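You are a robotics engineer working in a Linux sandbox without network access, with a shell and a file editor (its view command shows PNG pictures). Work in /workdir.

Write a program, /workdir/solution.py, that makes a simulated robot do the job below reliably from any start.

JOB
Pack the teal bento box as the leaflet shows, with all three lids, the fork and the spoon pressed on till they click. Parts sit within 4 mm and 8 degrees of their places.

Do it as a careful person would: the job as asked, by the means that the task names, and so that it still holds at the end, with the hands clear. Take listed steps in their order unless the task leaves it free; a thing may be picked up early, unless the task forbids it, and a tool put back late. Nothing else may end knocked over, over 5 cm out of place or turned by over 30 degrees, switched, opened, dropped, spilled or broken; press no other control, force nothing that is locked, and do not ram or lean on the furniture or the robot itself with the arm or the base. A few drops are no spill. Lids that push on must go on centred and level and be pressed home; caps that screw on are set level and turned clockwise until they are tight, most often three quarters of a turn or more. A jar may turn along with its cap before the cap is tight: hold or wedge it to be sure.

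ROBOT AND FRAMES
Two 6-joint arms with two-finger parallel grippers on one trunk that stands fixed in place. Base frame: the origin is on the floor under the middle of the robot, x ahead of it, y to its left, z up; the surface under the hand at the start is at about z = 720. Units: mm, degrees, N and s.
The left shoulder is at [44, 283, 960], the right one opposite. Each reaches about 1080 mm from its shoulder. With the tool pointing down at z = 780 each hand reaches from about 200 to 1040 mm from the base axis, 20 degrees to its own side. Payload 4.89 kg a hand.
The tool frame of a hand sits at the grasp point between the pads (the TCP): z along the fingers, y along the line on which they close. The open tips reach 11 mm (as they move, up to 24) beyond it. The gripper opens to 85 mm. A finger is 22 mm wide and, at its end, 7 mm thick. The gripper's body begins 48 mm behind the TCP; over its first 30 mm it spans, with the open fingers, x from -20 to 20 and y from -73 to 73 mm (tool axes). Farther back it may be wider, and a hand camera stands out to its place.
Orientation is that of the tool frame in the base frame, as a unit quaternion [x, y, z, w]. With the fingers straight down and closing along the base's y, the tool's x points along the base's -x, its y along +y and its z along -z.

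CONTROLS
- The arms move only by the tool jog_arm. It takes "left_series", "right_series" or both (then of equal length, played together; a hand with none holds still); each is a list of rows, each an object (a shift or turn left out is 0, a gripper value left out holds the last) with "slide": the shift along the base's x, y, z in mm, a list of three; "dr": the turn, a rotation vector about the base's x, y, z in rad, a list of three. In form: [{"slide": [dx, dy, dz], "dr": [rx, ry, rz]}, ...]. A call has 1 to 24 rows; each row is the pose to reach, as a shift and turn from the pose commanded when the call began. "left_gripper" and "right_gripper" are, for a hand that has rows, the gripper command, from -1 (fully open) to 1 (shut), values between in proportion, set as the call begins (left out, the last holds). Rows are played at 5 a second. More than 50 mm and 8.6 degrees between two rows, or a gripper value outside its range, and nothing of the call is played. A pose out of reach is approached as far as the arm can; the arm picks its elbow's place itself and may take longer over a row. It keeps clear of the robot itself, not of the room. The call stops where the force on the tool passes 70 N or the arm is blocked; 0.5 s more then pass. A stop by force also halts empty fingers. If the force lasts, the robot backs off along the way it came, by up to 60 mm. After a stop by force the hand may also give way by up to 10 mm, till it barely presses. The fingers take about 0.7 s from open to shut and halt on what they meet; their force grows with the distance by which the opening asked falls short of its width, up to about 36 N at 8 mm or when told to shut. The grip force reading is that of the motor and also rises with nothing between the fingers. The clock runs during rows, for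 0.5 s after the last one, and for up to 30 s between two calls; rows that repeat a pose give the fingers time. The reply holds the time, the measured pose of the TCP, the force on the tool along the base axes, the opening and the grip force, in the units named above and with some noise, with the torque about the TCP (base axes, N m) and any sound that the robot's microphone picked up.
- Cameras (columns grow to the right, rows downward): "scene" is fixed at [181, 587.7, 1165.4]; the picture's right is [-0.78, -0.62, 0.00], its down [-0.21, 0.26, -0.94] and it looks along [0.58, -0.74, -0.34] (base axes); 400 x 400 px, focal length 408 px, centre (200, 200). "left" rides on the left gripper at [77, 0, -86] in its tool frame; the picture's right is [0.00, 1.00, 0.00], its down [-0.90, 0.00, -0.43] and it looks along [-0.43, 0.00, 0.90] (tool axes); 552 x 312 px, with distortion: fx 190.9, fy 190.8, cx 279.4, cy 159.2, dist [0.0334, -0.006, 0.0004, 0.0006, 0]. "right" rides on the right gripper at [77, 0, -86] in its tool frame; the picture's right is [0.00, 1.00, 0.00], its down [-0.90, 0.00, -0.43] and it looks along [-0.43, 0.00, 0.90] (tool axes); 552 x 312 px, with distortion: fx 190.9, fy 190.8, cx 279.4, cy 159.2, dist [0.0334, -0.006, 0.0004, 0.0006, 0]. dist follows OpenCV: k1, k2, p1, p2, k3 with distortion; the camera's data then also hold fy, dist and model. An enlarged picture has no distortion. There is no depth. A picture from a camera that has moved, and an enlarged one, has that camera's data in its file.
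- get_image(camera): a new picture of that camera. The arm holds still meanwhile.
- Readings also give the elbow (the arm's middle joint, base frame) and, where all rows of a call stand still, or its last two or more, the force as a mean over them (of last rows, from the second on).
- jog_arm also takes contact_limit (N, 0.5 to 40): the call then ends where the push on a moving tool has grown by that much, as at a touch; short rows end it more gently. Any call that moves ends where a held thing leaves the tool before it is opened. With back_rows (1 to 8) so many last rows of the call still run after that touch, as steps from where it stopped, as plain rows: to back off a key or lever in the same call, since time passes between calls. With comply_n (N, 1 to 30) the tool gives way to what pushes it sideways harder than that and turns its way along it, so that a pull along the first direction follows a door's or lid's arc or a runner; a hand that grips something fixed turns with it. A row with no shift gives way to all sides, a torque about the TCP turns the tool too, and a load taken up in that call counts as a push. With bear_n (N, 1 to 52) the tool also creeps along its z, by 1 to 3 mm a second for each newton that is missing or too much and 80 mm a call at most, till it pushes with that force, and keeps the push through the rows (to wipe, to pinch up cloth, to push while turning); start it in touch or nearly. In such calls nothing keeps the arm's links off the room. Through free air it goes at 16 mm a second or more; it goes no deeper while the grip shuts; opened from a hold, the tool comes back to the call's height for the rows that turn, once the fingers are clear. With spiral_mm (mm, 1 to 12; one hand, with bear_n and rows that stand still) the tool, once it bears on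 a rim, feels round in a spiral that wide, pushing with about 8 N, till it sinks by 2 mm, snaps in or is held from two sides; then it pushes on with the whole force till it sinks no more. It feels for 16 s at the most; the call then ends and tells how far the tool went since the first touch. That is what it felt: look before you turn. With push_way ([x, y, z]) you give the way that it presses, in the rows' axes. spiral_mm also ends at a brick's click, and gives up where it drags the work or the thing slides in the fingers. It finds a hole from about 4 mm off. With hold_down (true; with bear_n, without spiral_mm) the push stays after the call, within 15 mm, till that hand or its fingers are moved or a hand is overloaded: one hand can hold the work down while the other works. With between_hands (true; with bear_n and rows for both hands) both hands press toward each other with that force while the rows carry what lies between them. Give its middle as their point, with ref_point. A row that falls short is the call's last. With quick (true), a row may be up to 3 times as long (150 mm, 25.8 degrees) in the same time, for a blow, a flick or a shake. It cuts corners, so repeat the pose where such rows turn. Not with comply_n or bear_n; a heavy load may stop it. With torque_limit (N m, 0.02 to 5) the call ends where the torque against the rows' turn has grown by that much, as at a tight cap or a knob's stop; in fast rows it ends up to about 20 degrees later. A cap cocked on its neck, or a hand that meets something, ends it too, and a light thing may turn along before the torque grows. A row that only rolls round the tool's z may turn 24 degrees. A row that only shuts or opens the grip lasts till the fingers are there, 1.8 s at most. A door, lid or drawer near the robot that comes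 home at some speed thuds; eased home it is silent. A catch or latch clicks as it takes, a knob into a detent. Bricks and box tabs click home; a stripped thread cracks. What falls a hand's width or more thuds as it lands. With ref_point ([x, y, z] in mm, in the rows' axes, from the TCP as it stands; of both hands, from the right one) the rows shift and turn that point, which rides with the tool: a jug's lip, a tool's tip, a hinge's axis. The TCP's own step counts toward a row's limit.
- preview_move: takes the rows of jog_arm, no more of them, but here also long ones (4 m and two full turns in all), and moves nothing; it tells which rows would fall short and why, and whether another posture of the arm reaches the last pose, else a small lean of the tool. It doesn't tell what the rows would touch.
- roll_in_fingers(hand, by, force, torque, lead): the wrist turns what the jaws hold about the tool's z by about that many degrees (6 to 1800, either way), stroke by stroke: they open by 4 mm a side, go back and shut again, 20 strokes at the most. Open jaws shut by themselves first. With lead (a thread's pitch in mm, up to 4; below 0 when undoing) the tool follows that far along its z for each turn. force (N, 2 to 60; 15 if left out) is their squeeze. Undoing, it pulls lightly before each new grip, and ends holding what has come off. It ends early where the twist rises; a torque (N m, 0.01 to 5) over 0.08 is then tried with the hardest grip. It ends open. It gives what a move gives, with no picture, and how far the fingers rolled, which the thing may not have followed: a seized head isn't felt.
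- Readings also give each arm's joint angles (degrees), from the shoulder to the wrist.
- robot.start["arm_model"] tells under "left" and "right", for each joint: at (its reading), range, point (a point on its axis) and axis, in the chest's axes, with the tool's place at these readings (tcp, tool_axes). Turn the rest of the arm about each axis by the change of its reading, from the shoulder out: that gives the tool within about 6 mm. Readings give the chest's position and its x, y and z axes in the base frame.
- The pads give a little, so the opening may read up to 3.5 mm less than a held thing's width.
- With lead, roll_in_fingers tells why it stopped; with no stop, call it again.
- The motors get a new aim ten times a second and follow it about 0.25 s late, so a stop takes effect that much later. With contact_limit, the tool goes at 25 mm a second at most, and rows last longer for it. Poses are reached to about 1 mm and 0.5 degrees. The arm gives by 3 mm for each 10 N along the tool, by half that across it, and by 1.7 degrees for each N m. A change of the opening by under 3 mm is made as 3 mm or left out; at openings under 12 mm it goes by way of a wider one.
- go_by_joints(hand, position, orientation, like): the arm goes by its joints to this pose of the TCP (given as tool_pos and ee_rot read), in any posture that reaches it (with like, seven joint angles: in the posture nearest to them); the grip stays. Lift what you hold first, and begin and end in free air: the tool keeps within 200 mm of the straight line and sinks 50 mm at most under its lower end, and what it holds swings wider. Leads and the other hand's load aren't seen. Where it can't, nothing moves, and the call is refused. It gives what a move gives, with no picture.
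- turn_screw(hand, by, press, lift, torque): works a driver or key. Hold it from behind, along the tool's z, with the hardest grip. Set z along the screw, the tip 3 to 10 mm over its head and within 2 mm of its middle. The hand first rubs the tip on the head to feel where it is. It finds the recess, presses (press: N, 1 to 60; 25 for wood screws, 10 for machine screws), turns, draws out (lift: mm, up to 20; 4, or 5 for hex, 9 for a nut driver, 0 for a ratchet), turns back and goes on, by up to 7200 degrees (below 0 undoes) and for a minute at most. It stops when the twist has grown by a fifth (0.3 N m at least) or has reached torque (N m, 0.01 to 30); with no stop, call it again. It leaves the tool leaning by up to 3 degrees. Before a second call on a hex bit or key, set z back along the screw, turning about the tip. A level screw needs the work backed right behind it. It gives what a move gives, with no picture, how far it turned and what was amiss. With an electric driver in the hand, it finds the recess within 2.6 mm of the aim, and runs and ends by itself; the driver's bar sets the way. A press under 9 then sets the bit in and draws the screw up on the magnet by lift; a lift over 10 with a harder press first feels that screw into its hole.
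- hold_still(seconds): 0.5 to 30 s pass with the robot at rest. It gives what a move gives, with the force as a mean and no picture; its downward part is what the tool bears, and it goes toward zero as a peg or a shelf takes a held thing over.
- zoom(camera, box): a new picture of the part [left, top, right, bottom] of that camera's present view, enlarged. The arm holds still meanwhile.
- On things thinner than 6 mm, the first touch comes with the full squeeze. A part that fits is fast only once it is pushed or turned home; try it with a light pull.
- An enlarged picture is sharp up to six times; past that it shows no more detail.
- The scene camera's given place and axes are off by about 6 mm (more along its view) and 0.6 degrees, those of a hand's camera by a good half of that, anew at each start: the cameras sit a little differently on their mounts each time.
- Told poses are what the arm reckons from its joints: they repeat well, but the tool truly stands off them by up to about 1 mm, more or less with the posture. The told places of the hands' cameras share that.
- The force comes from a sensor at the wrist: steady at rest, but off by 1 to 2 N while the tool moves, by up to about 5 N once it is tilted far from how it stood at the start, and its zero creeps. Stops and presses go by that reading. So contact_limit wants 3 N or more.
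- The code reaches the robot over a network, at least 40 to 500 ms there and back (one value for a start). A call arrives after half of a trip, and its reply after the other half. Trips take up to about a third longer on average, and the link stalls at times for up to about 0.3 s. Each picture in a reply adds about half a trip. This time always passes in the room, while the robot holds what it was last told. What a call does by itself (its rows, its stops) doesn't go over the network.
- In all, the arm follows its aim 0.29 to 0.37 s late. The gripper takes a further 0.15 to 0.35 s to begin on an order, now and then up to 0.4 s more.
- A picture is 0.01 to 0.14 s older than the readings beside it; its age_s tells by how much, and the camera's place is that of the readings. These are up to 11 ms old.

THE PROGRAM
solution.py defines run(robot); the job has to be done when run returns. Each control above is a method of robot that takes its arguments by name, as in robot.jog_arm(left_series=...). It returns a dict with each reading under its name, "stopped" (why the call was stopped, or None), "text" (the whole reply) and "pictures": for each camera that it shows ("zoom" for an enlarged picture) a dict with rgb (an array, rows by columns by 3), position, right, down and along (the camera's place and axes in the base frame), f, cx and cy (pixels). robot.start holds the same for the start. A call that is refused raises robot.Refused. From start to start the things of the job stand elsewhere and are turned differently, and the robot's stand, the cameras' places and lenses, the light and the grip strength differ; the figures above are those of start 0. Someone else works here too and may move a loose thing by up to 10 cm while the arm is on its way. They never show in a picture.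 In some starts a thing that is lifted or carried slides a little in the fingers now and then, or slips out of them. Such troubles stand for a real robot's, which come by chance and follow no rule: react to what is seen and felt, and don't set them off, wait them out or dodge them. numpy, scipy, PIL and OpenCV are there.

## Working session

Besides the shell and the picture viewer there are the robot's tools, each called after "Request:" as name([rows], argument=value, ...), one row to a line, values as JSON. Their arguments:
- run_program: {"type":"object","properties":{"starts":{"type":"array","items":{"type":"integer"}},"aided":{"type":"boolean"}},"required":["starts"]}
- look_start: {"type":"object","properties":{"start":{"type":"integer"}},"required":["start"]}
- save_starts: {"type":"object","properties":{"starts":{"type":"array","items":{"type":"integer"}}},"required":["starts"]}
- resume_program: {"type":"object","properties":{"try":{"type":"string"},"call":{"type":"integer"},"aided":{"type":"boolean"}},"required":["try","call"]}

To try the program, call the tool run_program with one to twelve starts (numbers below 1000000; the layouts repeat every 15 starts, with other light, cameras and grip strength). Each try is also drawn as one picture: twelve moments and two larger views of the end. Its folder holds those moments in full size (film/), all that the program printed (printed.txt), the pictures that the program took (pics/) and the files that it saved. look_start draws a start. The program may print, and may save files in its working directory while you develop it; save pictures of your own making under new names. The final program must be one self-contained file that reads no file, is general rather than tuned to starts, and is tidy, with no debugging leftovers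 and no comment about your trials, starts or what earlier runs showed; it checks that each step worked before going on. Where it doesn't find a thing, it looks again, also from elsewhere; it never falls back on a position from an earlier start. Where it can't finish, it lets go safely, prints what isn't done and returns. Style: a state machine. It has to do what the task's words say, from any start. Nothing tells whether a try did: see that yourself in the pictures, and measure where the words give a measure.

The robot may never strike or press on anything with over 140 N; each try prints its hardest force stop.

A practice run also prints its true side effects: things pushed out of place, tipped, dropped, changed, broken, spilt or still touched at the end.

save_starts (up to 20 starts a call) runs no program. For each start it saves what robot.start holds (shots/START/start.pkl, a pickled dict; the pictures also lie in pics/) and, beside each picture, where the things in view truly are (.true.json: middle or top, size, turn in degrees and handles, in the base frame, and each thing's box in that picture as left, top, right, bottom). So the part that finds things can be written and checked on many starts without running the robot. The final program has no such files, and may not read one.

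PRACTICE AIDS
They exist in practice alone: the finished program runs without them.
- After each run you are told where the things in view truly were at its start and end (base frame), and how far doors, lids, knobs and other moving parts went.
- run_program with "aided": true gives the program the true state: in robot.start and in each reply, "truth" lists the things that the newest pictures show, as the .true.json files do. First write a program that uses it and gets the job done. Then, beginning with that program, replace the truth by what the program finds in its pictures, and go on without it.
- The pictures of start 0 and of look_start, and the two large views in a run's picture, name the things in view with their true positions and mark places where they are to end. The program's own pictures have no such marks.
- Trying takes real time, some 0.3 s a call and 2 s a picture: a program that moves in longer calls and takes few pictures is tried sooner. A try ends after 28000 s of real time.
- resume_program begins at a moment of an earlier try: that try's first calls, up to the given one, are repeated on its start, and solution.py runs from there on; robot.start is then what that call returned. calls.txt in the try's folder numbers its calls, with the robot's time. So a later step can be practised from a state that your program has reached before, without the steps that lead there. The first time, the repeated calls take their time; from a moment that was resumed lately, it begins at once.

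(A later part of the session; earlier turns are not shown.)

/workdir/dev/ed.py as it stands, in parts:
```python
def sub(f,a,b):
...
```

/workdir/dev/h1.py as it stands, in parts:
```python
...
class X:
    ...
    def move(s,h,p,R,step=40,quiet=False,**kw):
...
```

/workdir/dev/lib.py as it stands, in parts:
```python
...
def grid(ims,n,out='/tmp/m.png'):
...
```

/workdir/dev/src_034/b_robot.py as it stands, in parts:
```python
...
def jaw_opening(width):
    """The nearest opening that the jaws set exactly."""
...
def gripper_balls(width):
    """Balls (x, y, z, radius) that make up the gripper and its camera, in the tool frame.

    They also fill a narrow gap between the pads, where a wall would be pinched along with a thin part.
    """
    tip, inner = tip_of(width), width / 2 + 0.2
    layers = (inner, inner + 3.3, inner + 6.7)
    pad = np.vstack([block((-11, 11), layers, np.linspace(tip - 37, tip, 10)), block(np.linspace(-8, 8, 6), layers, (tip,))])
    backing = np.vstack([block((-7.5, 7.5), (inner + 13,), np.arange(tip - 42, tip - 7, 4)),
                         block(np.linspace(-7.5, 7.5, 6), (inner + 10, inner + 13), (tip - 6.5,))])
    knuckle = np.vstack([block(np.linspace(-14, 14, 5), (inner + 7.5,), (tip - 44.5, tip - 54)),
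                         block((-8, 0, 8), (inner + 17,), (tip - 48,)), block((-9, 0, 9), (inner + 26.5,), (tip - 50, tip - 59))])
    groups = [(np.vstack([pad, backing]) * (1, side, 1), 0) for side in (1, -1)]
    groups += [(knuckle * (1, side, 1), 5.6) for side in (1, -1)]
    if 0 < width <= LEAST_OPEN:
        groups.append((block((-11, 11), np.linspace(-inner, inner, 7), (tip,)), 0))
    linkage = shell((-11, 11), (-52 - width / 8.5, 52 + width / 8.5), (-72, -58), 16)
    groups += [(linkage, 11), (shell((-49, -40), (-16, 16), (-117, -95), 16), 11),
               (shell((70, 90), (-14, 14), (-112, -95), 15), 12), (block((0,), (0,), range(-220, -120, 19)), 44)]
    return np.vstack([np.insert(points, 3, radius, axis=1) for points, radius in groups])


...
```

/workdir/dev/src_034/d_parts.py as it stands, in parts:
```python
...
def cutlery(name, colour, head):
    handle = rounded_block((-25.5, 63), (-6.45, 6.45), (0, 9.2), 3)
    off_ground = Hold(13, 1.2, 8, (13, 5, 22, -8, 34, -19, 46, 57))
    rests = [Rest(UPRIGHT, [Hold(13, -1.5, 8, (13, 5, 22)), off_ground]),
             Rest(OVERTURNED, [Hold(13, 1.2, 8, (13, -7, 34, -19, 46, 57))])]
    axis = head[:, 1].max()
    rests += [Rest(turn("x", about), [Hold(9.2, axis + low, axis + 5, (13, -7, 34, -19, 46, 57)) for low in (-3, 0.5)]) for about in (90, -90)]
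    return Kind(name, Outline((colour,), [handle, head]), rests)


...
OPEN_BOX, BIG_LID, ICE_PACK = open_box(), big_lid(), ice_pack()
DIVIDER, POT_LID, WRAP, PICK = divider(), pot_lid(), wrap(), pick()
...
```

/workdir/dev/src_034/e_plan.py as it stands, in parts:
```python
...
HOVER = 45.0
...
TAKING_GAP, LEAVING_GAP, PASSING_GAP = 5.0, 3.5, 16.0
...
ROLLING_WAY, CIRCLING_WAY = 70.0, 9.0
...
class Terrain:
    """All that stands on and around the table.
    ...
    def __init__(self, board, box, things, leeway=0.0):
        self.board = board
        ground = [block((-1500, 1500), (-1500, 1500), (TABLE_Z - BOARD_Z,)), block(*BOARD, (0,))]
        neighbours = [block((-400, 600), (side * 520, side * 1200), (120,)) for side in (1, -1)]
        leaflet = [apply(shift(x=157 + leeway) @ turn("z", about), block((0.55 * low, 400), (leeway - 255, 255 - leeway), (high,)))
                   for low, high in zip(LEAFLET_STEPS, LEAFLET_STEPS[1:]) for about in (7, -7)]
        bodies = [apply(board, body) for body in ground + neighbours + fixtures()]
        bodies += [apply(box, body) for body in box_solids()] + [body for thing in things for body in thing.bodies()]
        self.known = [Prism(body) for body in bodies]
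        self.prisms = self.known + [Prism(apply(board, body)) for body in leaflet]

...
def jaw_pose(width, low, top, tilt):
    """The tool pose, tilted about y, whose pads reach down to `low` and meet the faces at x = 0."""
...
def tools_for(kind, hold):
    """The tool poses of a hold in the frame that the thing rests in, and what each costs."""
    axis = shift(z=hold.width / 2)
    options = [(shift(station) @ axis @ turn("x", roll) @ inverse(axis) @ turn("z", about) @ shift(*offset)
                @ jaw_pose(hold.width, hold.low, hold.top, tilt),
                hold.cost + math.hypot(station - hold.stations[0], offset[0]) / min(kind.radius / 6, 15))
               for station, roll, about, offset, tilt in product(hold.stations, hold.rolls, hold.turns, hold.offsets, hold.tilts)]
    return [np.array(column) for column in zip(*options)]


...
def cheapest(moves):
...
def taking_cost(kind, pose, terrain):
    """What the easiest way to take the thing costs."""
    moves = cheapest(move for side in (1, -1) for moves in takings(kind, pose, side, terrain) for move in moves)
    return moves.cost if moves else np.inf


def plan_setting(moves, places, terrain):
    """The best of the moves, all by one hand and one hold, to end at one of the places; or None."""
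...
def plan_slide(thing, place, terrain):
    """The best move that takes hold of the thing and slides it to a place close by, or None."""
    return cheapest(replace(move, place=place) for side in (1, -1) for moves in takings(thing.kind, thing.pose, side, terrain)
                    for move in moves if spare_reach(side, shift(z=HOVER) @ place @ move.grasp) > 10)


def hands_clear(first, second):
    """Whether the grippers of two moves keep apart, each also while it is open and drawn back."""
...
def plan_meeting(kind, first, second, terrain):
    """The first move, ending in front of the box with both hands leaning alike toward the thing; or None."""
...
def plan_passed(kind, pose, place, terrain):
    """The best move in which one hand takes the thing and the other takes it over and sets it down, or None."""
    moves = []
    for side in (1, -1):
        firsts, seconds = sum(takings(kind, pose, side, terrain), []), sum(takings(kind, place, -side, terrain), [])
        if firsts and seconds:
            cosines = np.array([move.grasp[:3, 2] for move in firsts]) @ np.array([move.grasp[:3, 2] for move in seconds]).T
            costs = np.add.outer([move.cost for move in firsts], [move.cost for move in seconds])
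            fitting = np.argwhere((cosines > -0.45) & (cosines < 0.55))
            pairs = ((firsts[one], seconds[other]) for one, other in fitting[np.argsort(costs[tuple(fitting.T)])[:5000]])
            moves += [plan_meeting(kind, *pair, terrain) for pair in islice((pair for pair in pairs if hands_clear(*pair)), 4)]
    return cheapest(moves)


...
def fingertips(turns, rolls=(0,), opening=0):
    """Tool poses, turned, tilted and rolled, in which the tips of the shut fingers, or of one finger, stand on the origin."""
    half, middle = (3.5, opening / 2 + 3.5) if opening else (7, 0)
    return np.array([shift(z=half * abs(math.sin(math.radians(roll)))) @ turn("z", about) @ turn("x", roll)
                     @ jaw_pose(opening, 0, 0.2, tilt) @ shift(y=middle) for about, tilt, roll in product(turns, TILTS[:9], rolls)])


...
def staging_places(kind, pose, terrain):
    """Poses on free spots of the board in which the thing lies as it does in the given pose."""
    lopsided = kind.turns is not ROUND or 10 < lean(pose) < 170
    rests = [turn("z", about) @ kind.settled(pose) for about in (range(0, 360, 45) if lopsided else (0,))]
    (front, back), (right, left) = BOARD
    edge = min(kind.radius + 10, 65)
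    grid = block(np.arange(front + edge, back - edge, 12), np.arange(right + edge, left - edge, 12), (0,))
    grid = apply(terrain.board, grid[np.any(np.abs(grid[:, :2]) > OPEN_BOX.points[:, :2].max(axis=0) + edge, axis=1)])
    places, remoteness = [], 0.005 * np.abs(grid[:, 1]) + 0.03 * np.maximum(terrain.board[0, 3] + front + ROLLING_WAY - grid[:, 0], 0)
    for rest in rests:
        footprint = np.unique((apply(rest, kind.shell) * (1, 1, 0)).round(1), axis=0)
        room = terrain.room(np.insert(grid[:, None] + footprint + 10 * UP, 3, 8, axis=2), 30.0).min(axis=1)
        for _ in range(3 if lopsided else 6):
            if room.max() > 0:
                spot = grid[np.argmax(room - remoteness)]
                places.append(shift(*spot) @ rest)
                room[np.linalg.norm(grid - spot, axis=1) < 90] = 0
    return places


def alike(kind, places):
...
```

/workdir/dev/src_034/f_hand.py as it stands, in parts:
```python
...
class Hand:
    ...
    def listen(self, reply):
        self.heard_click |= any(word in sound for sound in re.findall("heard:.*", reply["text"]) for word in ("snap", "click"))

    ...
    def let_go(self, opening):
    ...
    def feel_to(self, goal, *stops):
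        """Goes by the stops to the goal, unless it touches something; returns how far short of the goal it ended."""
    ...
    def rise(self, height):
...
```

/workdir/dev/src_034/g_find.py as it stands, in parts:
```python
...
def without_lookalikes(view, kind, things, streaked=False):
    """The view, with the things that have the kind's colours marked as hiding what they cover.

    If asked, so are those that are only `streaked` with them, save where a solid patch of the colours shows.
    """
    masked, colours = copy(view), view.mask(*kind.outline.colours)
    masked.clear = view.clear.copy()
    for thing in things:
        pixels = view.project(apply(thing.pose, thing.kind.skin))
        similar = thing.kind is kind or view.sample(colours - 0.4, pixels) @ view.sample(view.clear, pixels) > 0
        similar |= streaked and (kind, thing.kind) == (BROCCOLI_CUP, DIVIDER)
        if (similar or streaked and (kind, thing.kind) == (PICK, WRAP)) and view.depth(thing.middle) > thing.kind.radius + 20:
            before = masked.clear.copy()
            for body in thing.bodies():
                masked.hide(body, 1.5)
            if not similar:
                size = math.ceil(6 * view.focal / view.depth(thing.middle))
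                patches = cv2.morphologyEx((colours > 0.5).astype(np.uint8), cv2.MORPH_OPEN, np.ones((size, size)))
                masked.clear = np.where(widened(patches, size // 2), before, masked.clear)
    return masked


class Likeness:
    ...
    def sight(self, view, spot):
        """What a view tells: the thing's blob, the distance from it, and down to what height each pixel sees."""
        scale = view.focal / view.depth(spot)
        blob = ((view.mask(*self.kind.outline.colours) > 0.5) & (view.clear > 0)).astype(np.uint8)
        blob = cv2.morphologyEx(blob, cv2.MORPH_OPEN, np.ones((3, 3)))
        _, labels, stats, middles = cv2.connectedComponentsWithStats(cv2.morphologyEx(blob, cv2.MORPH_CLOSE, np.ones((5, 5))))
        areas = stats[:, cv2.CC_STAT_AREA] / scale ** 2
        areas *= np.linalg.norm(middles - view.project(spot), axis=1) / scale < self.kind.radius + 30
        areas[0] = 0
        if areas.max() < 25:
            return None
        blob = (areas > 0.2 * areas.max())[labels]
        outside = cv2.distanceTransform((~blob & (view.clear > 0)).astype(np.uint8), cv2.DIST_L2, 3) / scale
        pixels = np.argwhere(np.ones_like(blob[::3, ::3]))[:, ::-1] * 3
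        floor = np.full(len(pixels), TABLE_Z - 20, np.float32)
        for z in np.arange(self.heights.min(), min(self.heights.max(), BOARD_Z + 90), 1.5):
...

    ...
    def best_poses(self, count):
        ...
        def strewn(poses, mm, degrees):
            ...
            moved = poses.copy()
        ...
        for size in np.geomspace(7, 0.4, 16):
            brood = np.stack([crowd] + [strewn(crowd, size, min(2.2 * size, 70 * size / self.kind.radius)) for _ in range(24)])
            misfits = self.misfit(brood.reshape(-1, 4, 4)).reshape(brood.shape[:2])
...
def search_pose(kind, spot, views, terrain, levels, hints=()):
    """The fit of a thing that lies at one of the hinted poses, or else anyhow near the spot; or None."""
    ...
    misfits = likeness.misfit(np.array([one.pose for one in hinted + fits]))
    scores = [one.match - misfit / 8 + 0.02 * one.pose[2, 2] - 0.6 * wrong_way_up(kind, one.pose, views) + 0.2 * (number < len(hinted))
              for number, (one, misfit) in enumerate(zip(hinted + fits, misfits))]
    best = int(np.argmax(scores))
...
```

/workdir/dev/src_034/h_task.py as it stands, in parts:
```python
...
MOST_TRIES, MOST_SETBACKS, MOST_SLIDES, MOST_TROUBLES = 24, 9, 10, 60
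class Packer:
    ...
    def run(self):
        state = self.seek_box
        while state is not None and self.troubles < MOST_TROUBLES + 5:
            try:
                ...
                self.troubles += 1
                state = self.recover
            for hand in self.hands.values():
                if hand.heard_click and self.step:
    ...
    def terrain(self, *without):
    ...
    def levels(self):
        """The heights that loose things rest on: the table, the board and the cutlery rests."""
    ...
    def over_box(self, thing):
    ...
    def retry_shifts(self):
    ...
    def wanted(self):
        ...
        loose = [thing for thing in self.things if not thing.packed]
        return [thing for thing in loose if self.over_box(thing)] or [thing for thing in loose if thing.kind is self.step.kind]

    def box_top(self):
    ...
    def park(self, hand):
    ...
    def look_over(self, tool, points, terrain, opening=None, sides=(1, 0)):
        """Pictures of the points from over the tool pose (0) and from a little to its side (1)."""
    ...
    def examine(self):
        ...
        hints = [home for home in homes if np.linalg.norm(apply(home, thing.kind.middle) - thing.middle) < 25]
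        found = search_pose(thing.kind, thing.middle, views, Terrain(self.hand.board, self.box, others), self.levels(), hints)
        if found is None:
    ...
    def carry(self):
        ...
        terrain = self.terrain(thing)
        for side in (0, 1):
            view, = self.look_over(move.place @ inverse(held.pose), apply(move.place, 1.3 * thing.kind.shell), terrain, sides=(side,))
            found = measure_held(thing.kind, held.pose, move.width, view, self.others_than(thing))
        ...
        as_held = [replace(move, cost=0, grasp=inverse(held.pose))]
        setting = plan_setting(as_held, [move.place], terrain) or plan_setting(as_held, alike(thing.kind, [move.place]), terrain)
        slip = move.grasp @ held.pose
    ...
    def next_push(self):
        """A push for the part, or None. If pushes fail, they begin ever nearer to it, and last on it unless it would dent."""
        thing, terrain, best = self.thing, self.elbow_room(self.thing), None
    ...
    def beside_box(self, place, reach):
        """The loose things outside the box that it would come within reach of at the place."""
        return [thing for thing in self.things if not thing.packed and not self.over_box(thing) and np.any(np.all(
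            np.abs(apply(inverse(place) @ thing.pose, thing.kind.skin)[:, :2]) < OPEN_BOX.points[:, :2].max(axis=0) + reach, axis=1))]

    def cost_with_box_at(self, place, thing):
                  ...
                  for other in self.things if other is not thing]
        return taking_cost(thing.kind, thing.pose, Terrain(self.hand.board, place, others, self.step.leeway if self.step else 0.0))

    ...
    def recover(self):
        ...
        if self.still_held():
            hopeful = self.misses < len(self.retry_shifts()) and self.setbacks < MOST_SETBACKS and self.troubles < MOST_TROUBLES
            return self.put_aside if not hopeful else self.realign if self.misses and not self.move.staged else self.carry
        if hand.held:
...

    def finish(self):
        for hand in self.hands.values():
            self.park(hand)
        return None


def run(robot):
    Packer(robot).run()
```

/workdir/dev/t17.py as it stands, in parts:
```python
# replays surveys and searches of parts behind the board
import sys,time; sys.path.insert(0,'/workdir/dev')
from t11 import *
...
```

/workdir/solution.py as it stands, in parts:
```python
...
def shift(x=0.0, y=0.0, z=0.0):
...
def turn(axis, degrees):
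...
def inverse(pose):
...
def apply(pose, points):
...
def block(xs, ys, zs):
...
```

```bash
cd /workdir && cp solution.py dev/final_before_wrap.py && python - <<'E'
import sys
sys.path.insert(0,'/workdir/dev')
from ed import *
def br(f,before,after,indent):
    sub('src/'+f, before+' '+after, before+'\n'+' '*indent+after)
br('b_robot.py','block((-8, 0, 8), (inner + 17,), (tip - 48,)),','block((-9, 0, 9)',25)
br('d_parts.py','for low in (-3, 0.5)])','for about in (90, -90)]',14)
br('e_plan.py','leaflet = [apply(shift(x=157 + leeway) @ turn("z", about),','block((0.55',25)
sub('src/e_plan.py','for station, roll, about, offset, tilt in product(hold.stations, hold.rolls, hold.turns, hold.offsets, hold.tilts)]',
 'for station, roll, about, offset, tilt\n               in product(hold.stations, hold.rolls, hold.turns, hold.offsets, hold.tilts)]')
br('e_plan.py','return cheapest(replace(move, place=place) for side in (1, -1)','for moves in takings',20)
sub('src/e_plan.py','''            moves += [plan_meeting(kind, *pair, terrain) for pair in islice((pair for pair in pairs if hands_clear(*pair)), 4)]''',
'''            clear = (pair for pair in pairs if hands_clear(*pair))
            moves += [plan_meeting(kind, *pair, terrain) for pair in islice(clear, 4)]''')
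sub('src/e_plan.py','Tool poses, turned, tilted and rolled, in which the tips of the shut fingers, or of one finger, stand on the origin.',
 'Tool poses, turned, tilted and rolled, that stand on the origin with both shut fingertips or with one.')
br('e_plan.py','@ jaw_pose(opening, 0, 0.2, tilt) @ shift(y=middle)','for about, tilt, roll',21)
sub('src/e_plan.py','''    places, remoteness = [], 0.005 * np.abs(grid[:, 1]) + 0.03 * np.maximum(terrain.board[0, 3] + front + ROLLING_WAY - grid[:, 0], 0)
''','''    toward_edge = np.maximum(terrain.board[0, 3] + front + ROLLING_WAY - grid[:, 0], 0)
    places, remoteness = [], 0.005 * np.abs(grid[:, 1]) + 0.03 * toward_edge
''')
sub('src/f_hand.py','''        self.heard_click |= any(word in sound for sound in re.findall("heard:.*", reply["text"]) for word in ("snap", "click"))''',
'''        self.heard_click |= bool(re.search("heard:.*(snap|click)", reply["text"]))''')
sub('src/g_find.py','''        if (similar or streaked and (kind, thing.kind) == (PICK, WRAP)) and view.depth''','''        similar |= streaked and (kind, thing.kind) == (PICK, WRAP)
        if similar and view.depth''')
sub('src/g_find.py','''        blob = cv2.morphologyEx(blob, cv2.MORPH_OPEN, np.ones((3, 3)))
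        _, labels, stats, middles = cv2.connectedComponentsWithStats(cv2.morphologyEx(blob, cv2.MORPH_CLOSE, np.ones((5, 5))))''',
'''        blob = cv2.morphologyEx(blob, cv2.MORPH_OPEN, np.ones((3, 3)))
        blob = cv2.morphologyEx(blob, cv2.MORPH_CLOSE, np.ones((5, 5)))
        _, labels, stats, middles = cv2.connectedComponentsWithStats(blob)''')
sub('src/g_find.py','''            brood = np.stack([crowd] + [strewn(crowd, size, min(2.2 * size, 70 * size / self.kind.radius)) for _ in range(24)])''',
'''            angle = min(2.2 * size, 70 * size / self.kind.radius)
            brood = np.stack([crowd] + [strewn(crowd, size, angle) for _ in range(24)])''')
sub('src/g_find.py','''views) + 0.2 * (number < len(hinted))
              for number''','''views)
              + 0.2 * (number < len(hinted)) for number''')
br('h_task.py','return [thing for thing in loose if self.over_box(thing)]','or [thing for thing in loose if thing.kind is self.step.kind]',16)
sub('src/h_task.py','return [thing for thing in loose if self.over_box(thing)]\n','return ([thing for thing in loose if self.over_box(thing)]\n')
sub('src/h_task.py','or [thing for thing in loose if thing.kind is self.step.kind]','or [thing for thing in loose if thing.kind is self.step.kind])')
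sub('src/h_task.py','''        found = search_pose(thing.kind, thing.middle, views, Terrain(self.hand.board, self.box, others), self.levels(), hints)''',
'''        terrain = Terrain(self.hand.board, self.box, others)
        found = search_pose(thing.kind, thing.middle, views, terrain, self.levels(), hints)''')
sub('src/h_task.py','''        for side in (0, 1):
            view, = self.look_over(move.place @ inverse(held.pose), apply(move.place, 1.3 * thing.kind.shell), terrain, sides=(side,))''',
'''        around = apply(move.place, 1.3 * thing.kind.shell)
        for side in (0, 1):
            view, = self.look_over(move.place @ inverse(held.pose), around, terrain, sides=(side,))''')
sub('src/h_task.py','''        setting = plan_setting(as_held, [move.place], terrain) or plan_setting(as_held, alike(thing.kind, [move.place]), terrain)''',
'''        setting = (plan_setting(as_held, [move.place], terrain)
                   or plan_setting(as_held, alike(thing.kind, [move.place]), terrain))''')
sub('src/h_task.py','A push for the part, or None. If pushes fail, they begin ever nearer to it, and last on it unless it would dent.',
 'A push for the part, or None. If pushes fail, they begin ever nearer, and last on it unless it would dent.')
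sub('src/h_task.py','''        return [thing for thing in self.things if not thing.packed and not self.over_box(thing) and np.any(np.all(
            np.abs(apply(inverse(place) @ thing.pose, thing.kind.skin)[:, :2]) < OPEN_BOX.points[:, :2].max(axis=0) + reach, axis=1))]''',
'''        limits = OPEN_BOX.points[:, :2].max(axis=0) + reach
        return [thing for thing in self.things if not thing.packed and not self.over_box(thing)
                and np.any(np.all(np.abs(apply(inverse(place) @ thing.pose, thing.kind.skin)[:, :2]) < limits, axis=1))]''')
sub('src/h_task.py','''        return taking_cost(thing.kind, thing.pose, Terrain(self.hand.board, place, others, self.step.leeway if self.step else 0.0))''',
'''        leeway = self.step.leeway if self.step else 0.0
        return taking_cost(thing.kind, thing.pose, Terrain(self.hand.board, place, others, leeway))''')
sub('src/h_task.py','''            hopeful = self.misses < len(self.retry_shifts()) and self.setbacks < MOST_SETBACKS and self.troubles < MOST_TROUBLES
''','''            hopeful = (self.misses < len(self.retry_shifts()) and self.setbacks < MOST_SETBACKS
                       and self.troubles < MOST_TROUBLES)
''')
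# leave by way of finish, letting go of whatever is still held
sub('src/h_task.py','''        while state is not None and self.troubles < MOST_TROUBLES + 5:''','''        while state is not None and self.troubles < MOST_TROUBLES + 7:''')
sub('src/h_task.py','''                state = self.recover
''','''                state = self.recover if self.troubles < MOST_TROUBLES + 5 else self.finish
''')
sub('src/h_task.py','''    def finish(self):
        for hand in self.hands.values():
            self.park(hand)''','''    def finish(self):
        """Sets down whatever is still held, and draws both hands clear."""
        for hand in self.hands.values():
            if hand.held:
                hand.feel_to(shift(z=-120) @ hand.pose)
                hand.let_go(jaw_opening(hand.width + TAKING_GAP))
                hand.rise(HOVER)
            self.park(hand)''')
E
dev/build.sh final; grep -cE '^.{126,}$' solution.py; diff dev/final_before_wrap.py solution.py | grep -c '^[<>]'; sed -n 1,209p src/f_hand.py
```

```text
2467 solution.py
0
75


# ---------------------------------------------------------------------------------------------
# A hand with its camera
# ---------------------------------------------------------------------------------------------

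class Blocked(Exception):
    """A move did not end where it should."""


class Hand:
    """One arm: its readings, its moves and its pictures.

    `held` is the part between its fingers, with its pose in the tool frame. `board` is the board's
    frame as this arm's joints tell it.
    """

    def __init__(self, robot, name):
        self.robot, self.name = robot, name
        self.side = 1 if name == "left" else -1
        self.lens = robot.start["pictures"][name]
        self.view_size = np.array(np.shape(self.lens["rgb"])[1::-1])
        self.mount, self.white, self.board, self.held = np.zeros(7), None, None, None
        self.heard_click = False
        self.read(robot.start)

    def read(self, reply):
        rotation = Rotation.from_quat(reply[self.name + "_ee_rot"]).as_matrix()
        self.pose = pose_of(reply[self.name + "_tool_pos"], rotation)
        self.width = float(np.clip(reply[self.name + "_grip_width"], 0, FULLY_OPEN + 1))
        self.force = np.array(reply[self.name + "_contact_force"])
        self.squeeze = reply[self.name + "_grasp_force"]

    def listen(self, reply):
        self.heard_click |= bool(re.search("heard:.*(snap|click)", reply["text"]))

    @property
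    def load(self):
        """Points around what the hand carries, in the tool frame."""
        return apply(self.held.pose, self.held.kind.shell) if self.held else np.zeros((0, 3))

    def play(self, poses, opening=None, **options):
        """Moves through the poses; returns why the move was stopped, or None."""
        if opening is not None:
            options[self.name + "_gripper"] = float(np.clip(1 - 2 * opening / FULLY_OPEN, -1, 1))
        poses = [row for start, end in zip([self.pose] + poses, poses) for row in rows_between(start, end, math.ceil(
            max(distance(start, end) / 48, np.linalg.norm(turn_between(start, end)) / 0.146, 1)))]
        for first in range(0, len(poses), 24):
            rows = [{"slide": (pose[:3, 3] - self.pose[:3, 3]).tolist(), "dr": turn_between(self.pose, pose).tolist()}
                    for pose in poses[first:first + 24]]
            reply = self.robot.jog_arm(**{self.name + "_series": rows}, **options)
            self.read(reply)
            self.listen(reply)
            if reply["stopped"]:
                return reply["stopped"]
        return None

    def grip(self, opening):
        if self.play([self.pose] * 4, opening):
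            self.play([self.pose] * 4, opening)

    def grips(self, kind, width, slack=0.0):
        """Whether the jaws bear on a thing of that kind and width."""
        return self.squeeze > 0.5 and max(width - kind.give - 7.5, 1.2) < self.width < width + min(width / 2, 3) + slack

    def take(self, thing, move, slack=0.0):
        """Shuts the jaws on the thing, and tells whether they have it. A soft one is pinched as lightly as will do.

        One that cannot turn square to the pads may keep them apart by some `slack`.
        """
        kind = thing.kind
        for tighter in (0, 1.2, 2.4) if kind.give else (10,):
            self.grip(move.width - kind.give - tighter)
            if self.grips(kind, move.width, slack):
                self.held = Thing(kind, inverse(self.pose) @ thing.pose)
                self.held.pose[1, 3] = inverse(move.grasp)[1, 3]
                return True
            self.grip(jaw_opening(move.width + TAKING_GAP))
        return False

    def let_go(self, opening):
        self.held = None
        self.grip(opening)

    def slide(self, goal, step=25.0, **options):
        """Moves in a straight line and settles there."""
        return self.play(straight_path(self.side, self.pose, goal, step) + [goal], **options)

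    def within_reach(self, pose, spare=4.0):
        """The pose, drawn level toward the shoulder as far as it takes to reach it."""
        inward = shift(*(2 * unit((SHOULDER * (1, self.side, 1) - pose[:3, 3]) * (1, 1, 0))))
        for _ in range(200):
            if spare_reach(self.side, pose) >= spare:
                break
            pose = inward @ pose
        return pose

    def path_through(self, corners, step=40.0):
        return [row for start, end in zip(corners, corners[1:]) for row in straight_path(self.side, start, end, step)]

    def level_for(self, corners, terrain, opening):
        """The height of the TCP at which the hand and its load clear all along the way, seen or not."""
        rows = np.array(corners[:1] + self.path_through(corners, 20.0))
        rows[:, 2, 3] = 0
        carried = np.insert(np.vstack([apply(row, self.load) for row in rows]), 3, 0, axis=1)
        balls = np.vstack([robot_balls(self.side, rows, opening).reshape(-1, 4), carried])
        return max(terrain.lift_for(balls, 12.0), BOARD_Z + 36 - np.min(balls[:, 2] - balls[:, 3])) + 12.0

    def above(self, pose, terrain, opening):
        """The pose, raised clear of all around it."""
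        level = self.level_for([pose], terrain, opening)
        return self.within_reach(shift(z=max(level - pose[2, 3], 25)) @ pose)

    def travel(self, goal, terrain, opening=None):
        """Goes up, across and down to the goal."""
        routes = []
        for back in (0, 70, 140):
            detour = [shift(x=-back) @ self.pose, shift(x=-back) @ goal] if back else []
            corners = [self.pose] + detour + [goal]
            level = self.level_for(corners, terrain, max(self.width, opening or 0))
            routes.append((max(level, self.pose[2, 3], goal[2, 3]) + back / 10, level, corners))
        _, level, corners = min(routes, key=lambda route: route[0])
        high = [self.within_reach(shift(z=max(level - corner[2, 3], 0)) @ corner) for corner in corners]
        rows = []
        for leg in ([self.pose, high[0]], high, [high[-1], goal]):
            if distance(leg[0], leg[-1]) > 2 or leg is high:
                rows += [self.within_reach(row, 1.0) for row in self.path_through(leg) + [leg[-1]]]
        stopped = self.play(rows + [goal], opening)
        if stopped or distance(self.pose, goal) > 5:
            raise Blocked(stopped or "the hand fell short of its goal")

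    def feel_to(self, goal, *stops):
        """Goes by the stops to the goal, unless it touches something; returns how far short of the goal it ended."""
        self.play(self.path_through([self.pose, *stops, goal], 5.0) + [goal], contact_limit=6)
        return distance(self.pose, goal)

    def come_down(self, tool, terrain, opening, sink=0.0):
        """Goes over and down to the tool pose, the last stretch square to the jaws; tells whether it got there.

        It goes on by `sink` unless it touches the ground.
        """
        near = shift(*(25 * unit(UP - tool[2, 1] * tool[:3, 1]))) @ tool
        self.travel(self.above(shift(*(near - tool)[:2, 3]) @ tool, terrain, opening), terrain, opening)
        return self.feel_to(shift(z=-sink) @ tool, near) < 3 + sink

    def push_down(self, goal, force, firm=True):
        """Pushes slowly to the goal, if firm on against it, with that force; returns how far above it it ended."""
        beyond = shift(z=(-0.6 * force - 3) * firm) @ goal
        step = max(0.8, distance(self.pose, beyond) / 22.5)
        self.play(straight_path(self.side, self.pose, beyond, step)[:24], contact_limit=force)
        return self.pose[2, 3] - goal[2, 3]

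    def rise(self, height):
        stopped = self.slide(self.within_reach(shift(z=height) @ self.pose), 20.0)
        if stopped:
            raise Blocked(stopped)

    def peer(self, eye, target, terrain, roll=None, opening=FULLY_OPEN):
        """Brings the camera to look at the target from the eye, or from as near it as the arm gets."""
        roll = roll_of(self.side, self.pose) if roll is None else roll
        inward = 20 * unit((SHOULDER * (1, self.side, 1) - eye) * (1, 1, 0))
        options = []
        for steps in range(16):
            place = eye + steps * inward
            camera = frame_along(place, target - place + (1e-3, 0, 0))
            poses = np.array([camera @ turn("z", about) @ inverse(CAMERA) for about in range(0, 360, 10)])
            rolls, tilts = roll_of(self.side, poses), tilt_of(poses)
            able = (spare_reach(self.side, poses) > 25) & (np.abs(rolls) < ROLL_LIMIT) & (tilts < 60)
            able &= terrain.room(robot_balls(self.side, poses, FULLY_OPEN) - (0, 0, 20, 0)).min(axis=1) >= AMPLE_ROOM
            costs = steps + np.abs(rolls - roll) / 30 + (tilts / 45) ** 2
            options += list(zip(costs[able], poses[able]))
        if not options:
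            raise Blocked("there is no way to look at that spot")
        self.travel(min(options, key=lambda option: option[0])[1], terrain, opening)

    def picture(self, left, top, right, bottom):
        """An enlarged picture of that part of the camera's view, with the fingers marked as hiding it."""
        reply = self.robot.zoom(camera=self.name, box=[int(left), int(top), int(right), int(bottom)])
        picture = reply["pictures"]["zoom"]
        self.listen(reply)
        if self.white is None:
            self.white = white_of(picture["rgb"])
        view = View(picture, self.pose[:3, 3], self.mount, self.white)
        view.width, self.pose = self.width, view.tool
        for body in finger_bodies(self.width):
            view.hide(apply(view.tool, body), 1.5)
        return view

    def pixels_of(self, points, pose):
        """Where the points lie in the camera's whole view when the tool is at the pose."""
        local = apply(inverse(pose @ CAMERA @ nudged(np.eye(4), self.mount)), points)
        return local[:, :2] / np.maximum(local[:, 2:], 30) * self.lens["f"] + (self.lens["cx"], self.lens["cy"])

    def drawn_back(self, pose, points):
        """The pose, raised and shifted toward the camera's side until the view takes in all the points."""
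        for _ in range(6):
            pixels = self.pixels_of(points, pose)
            if np.all((pixels > 0) & (pixels < self.view_size)):
                break
            pose = self.within_reach(shift(*(8 * pose[:2, 0]), 10) @ pose)
        return pose

    def look_at(self, points):
        """A picture that shows the points as large as it can."""
        pixels = self.pixels_of(points, self.pose)
        low, high = np.clip([pixels.min(axis=0), pixels.max(axis=0)], 0, self.view_size)
        half = np.clip(np.max((high - low + 8) / self.view_size), 0.2, 0.8) * self.view_size / 2
        middle = np.clip((low + high) / 2, half, self.view_size - half)
        return self.picture(*(middle - half), *(middle + half))
```

```bash
cd /workdir && rm -rf dev/src_035 && cp -r src dev/src_035 && cp solution.py dev/final_035.py
```

```text
(no output)
```

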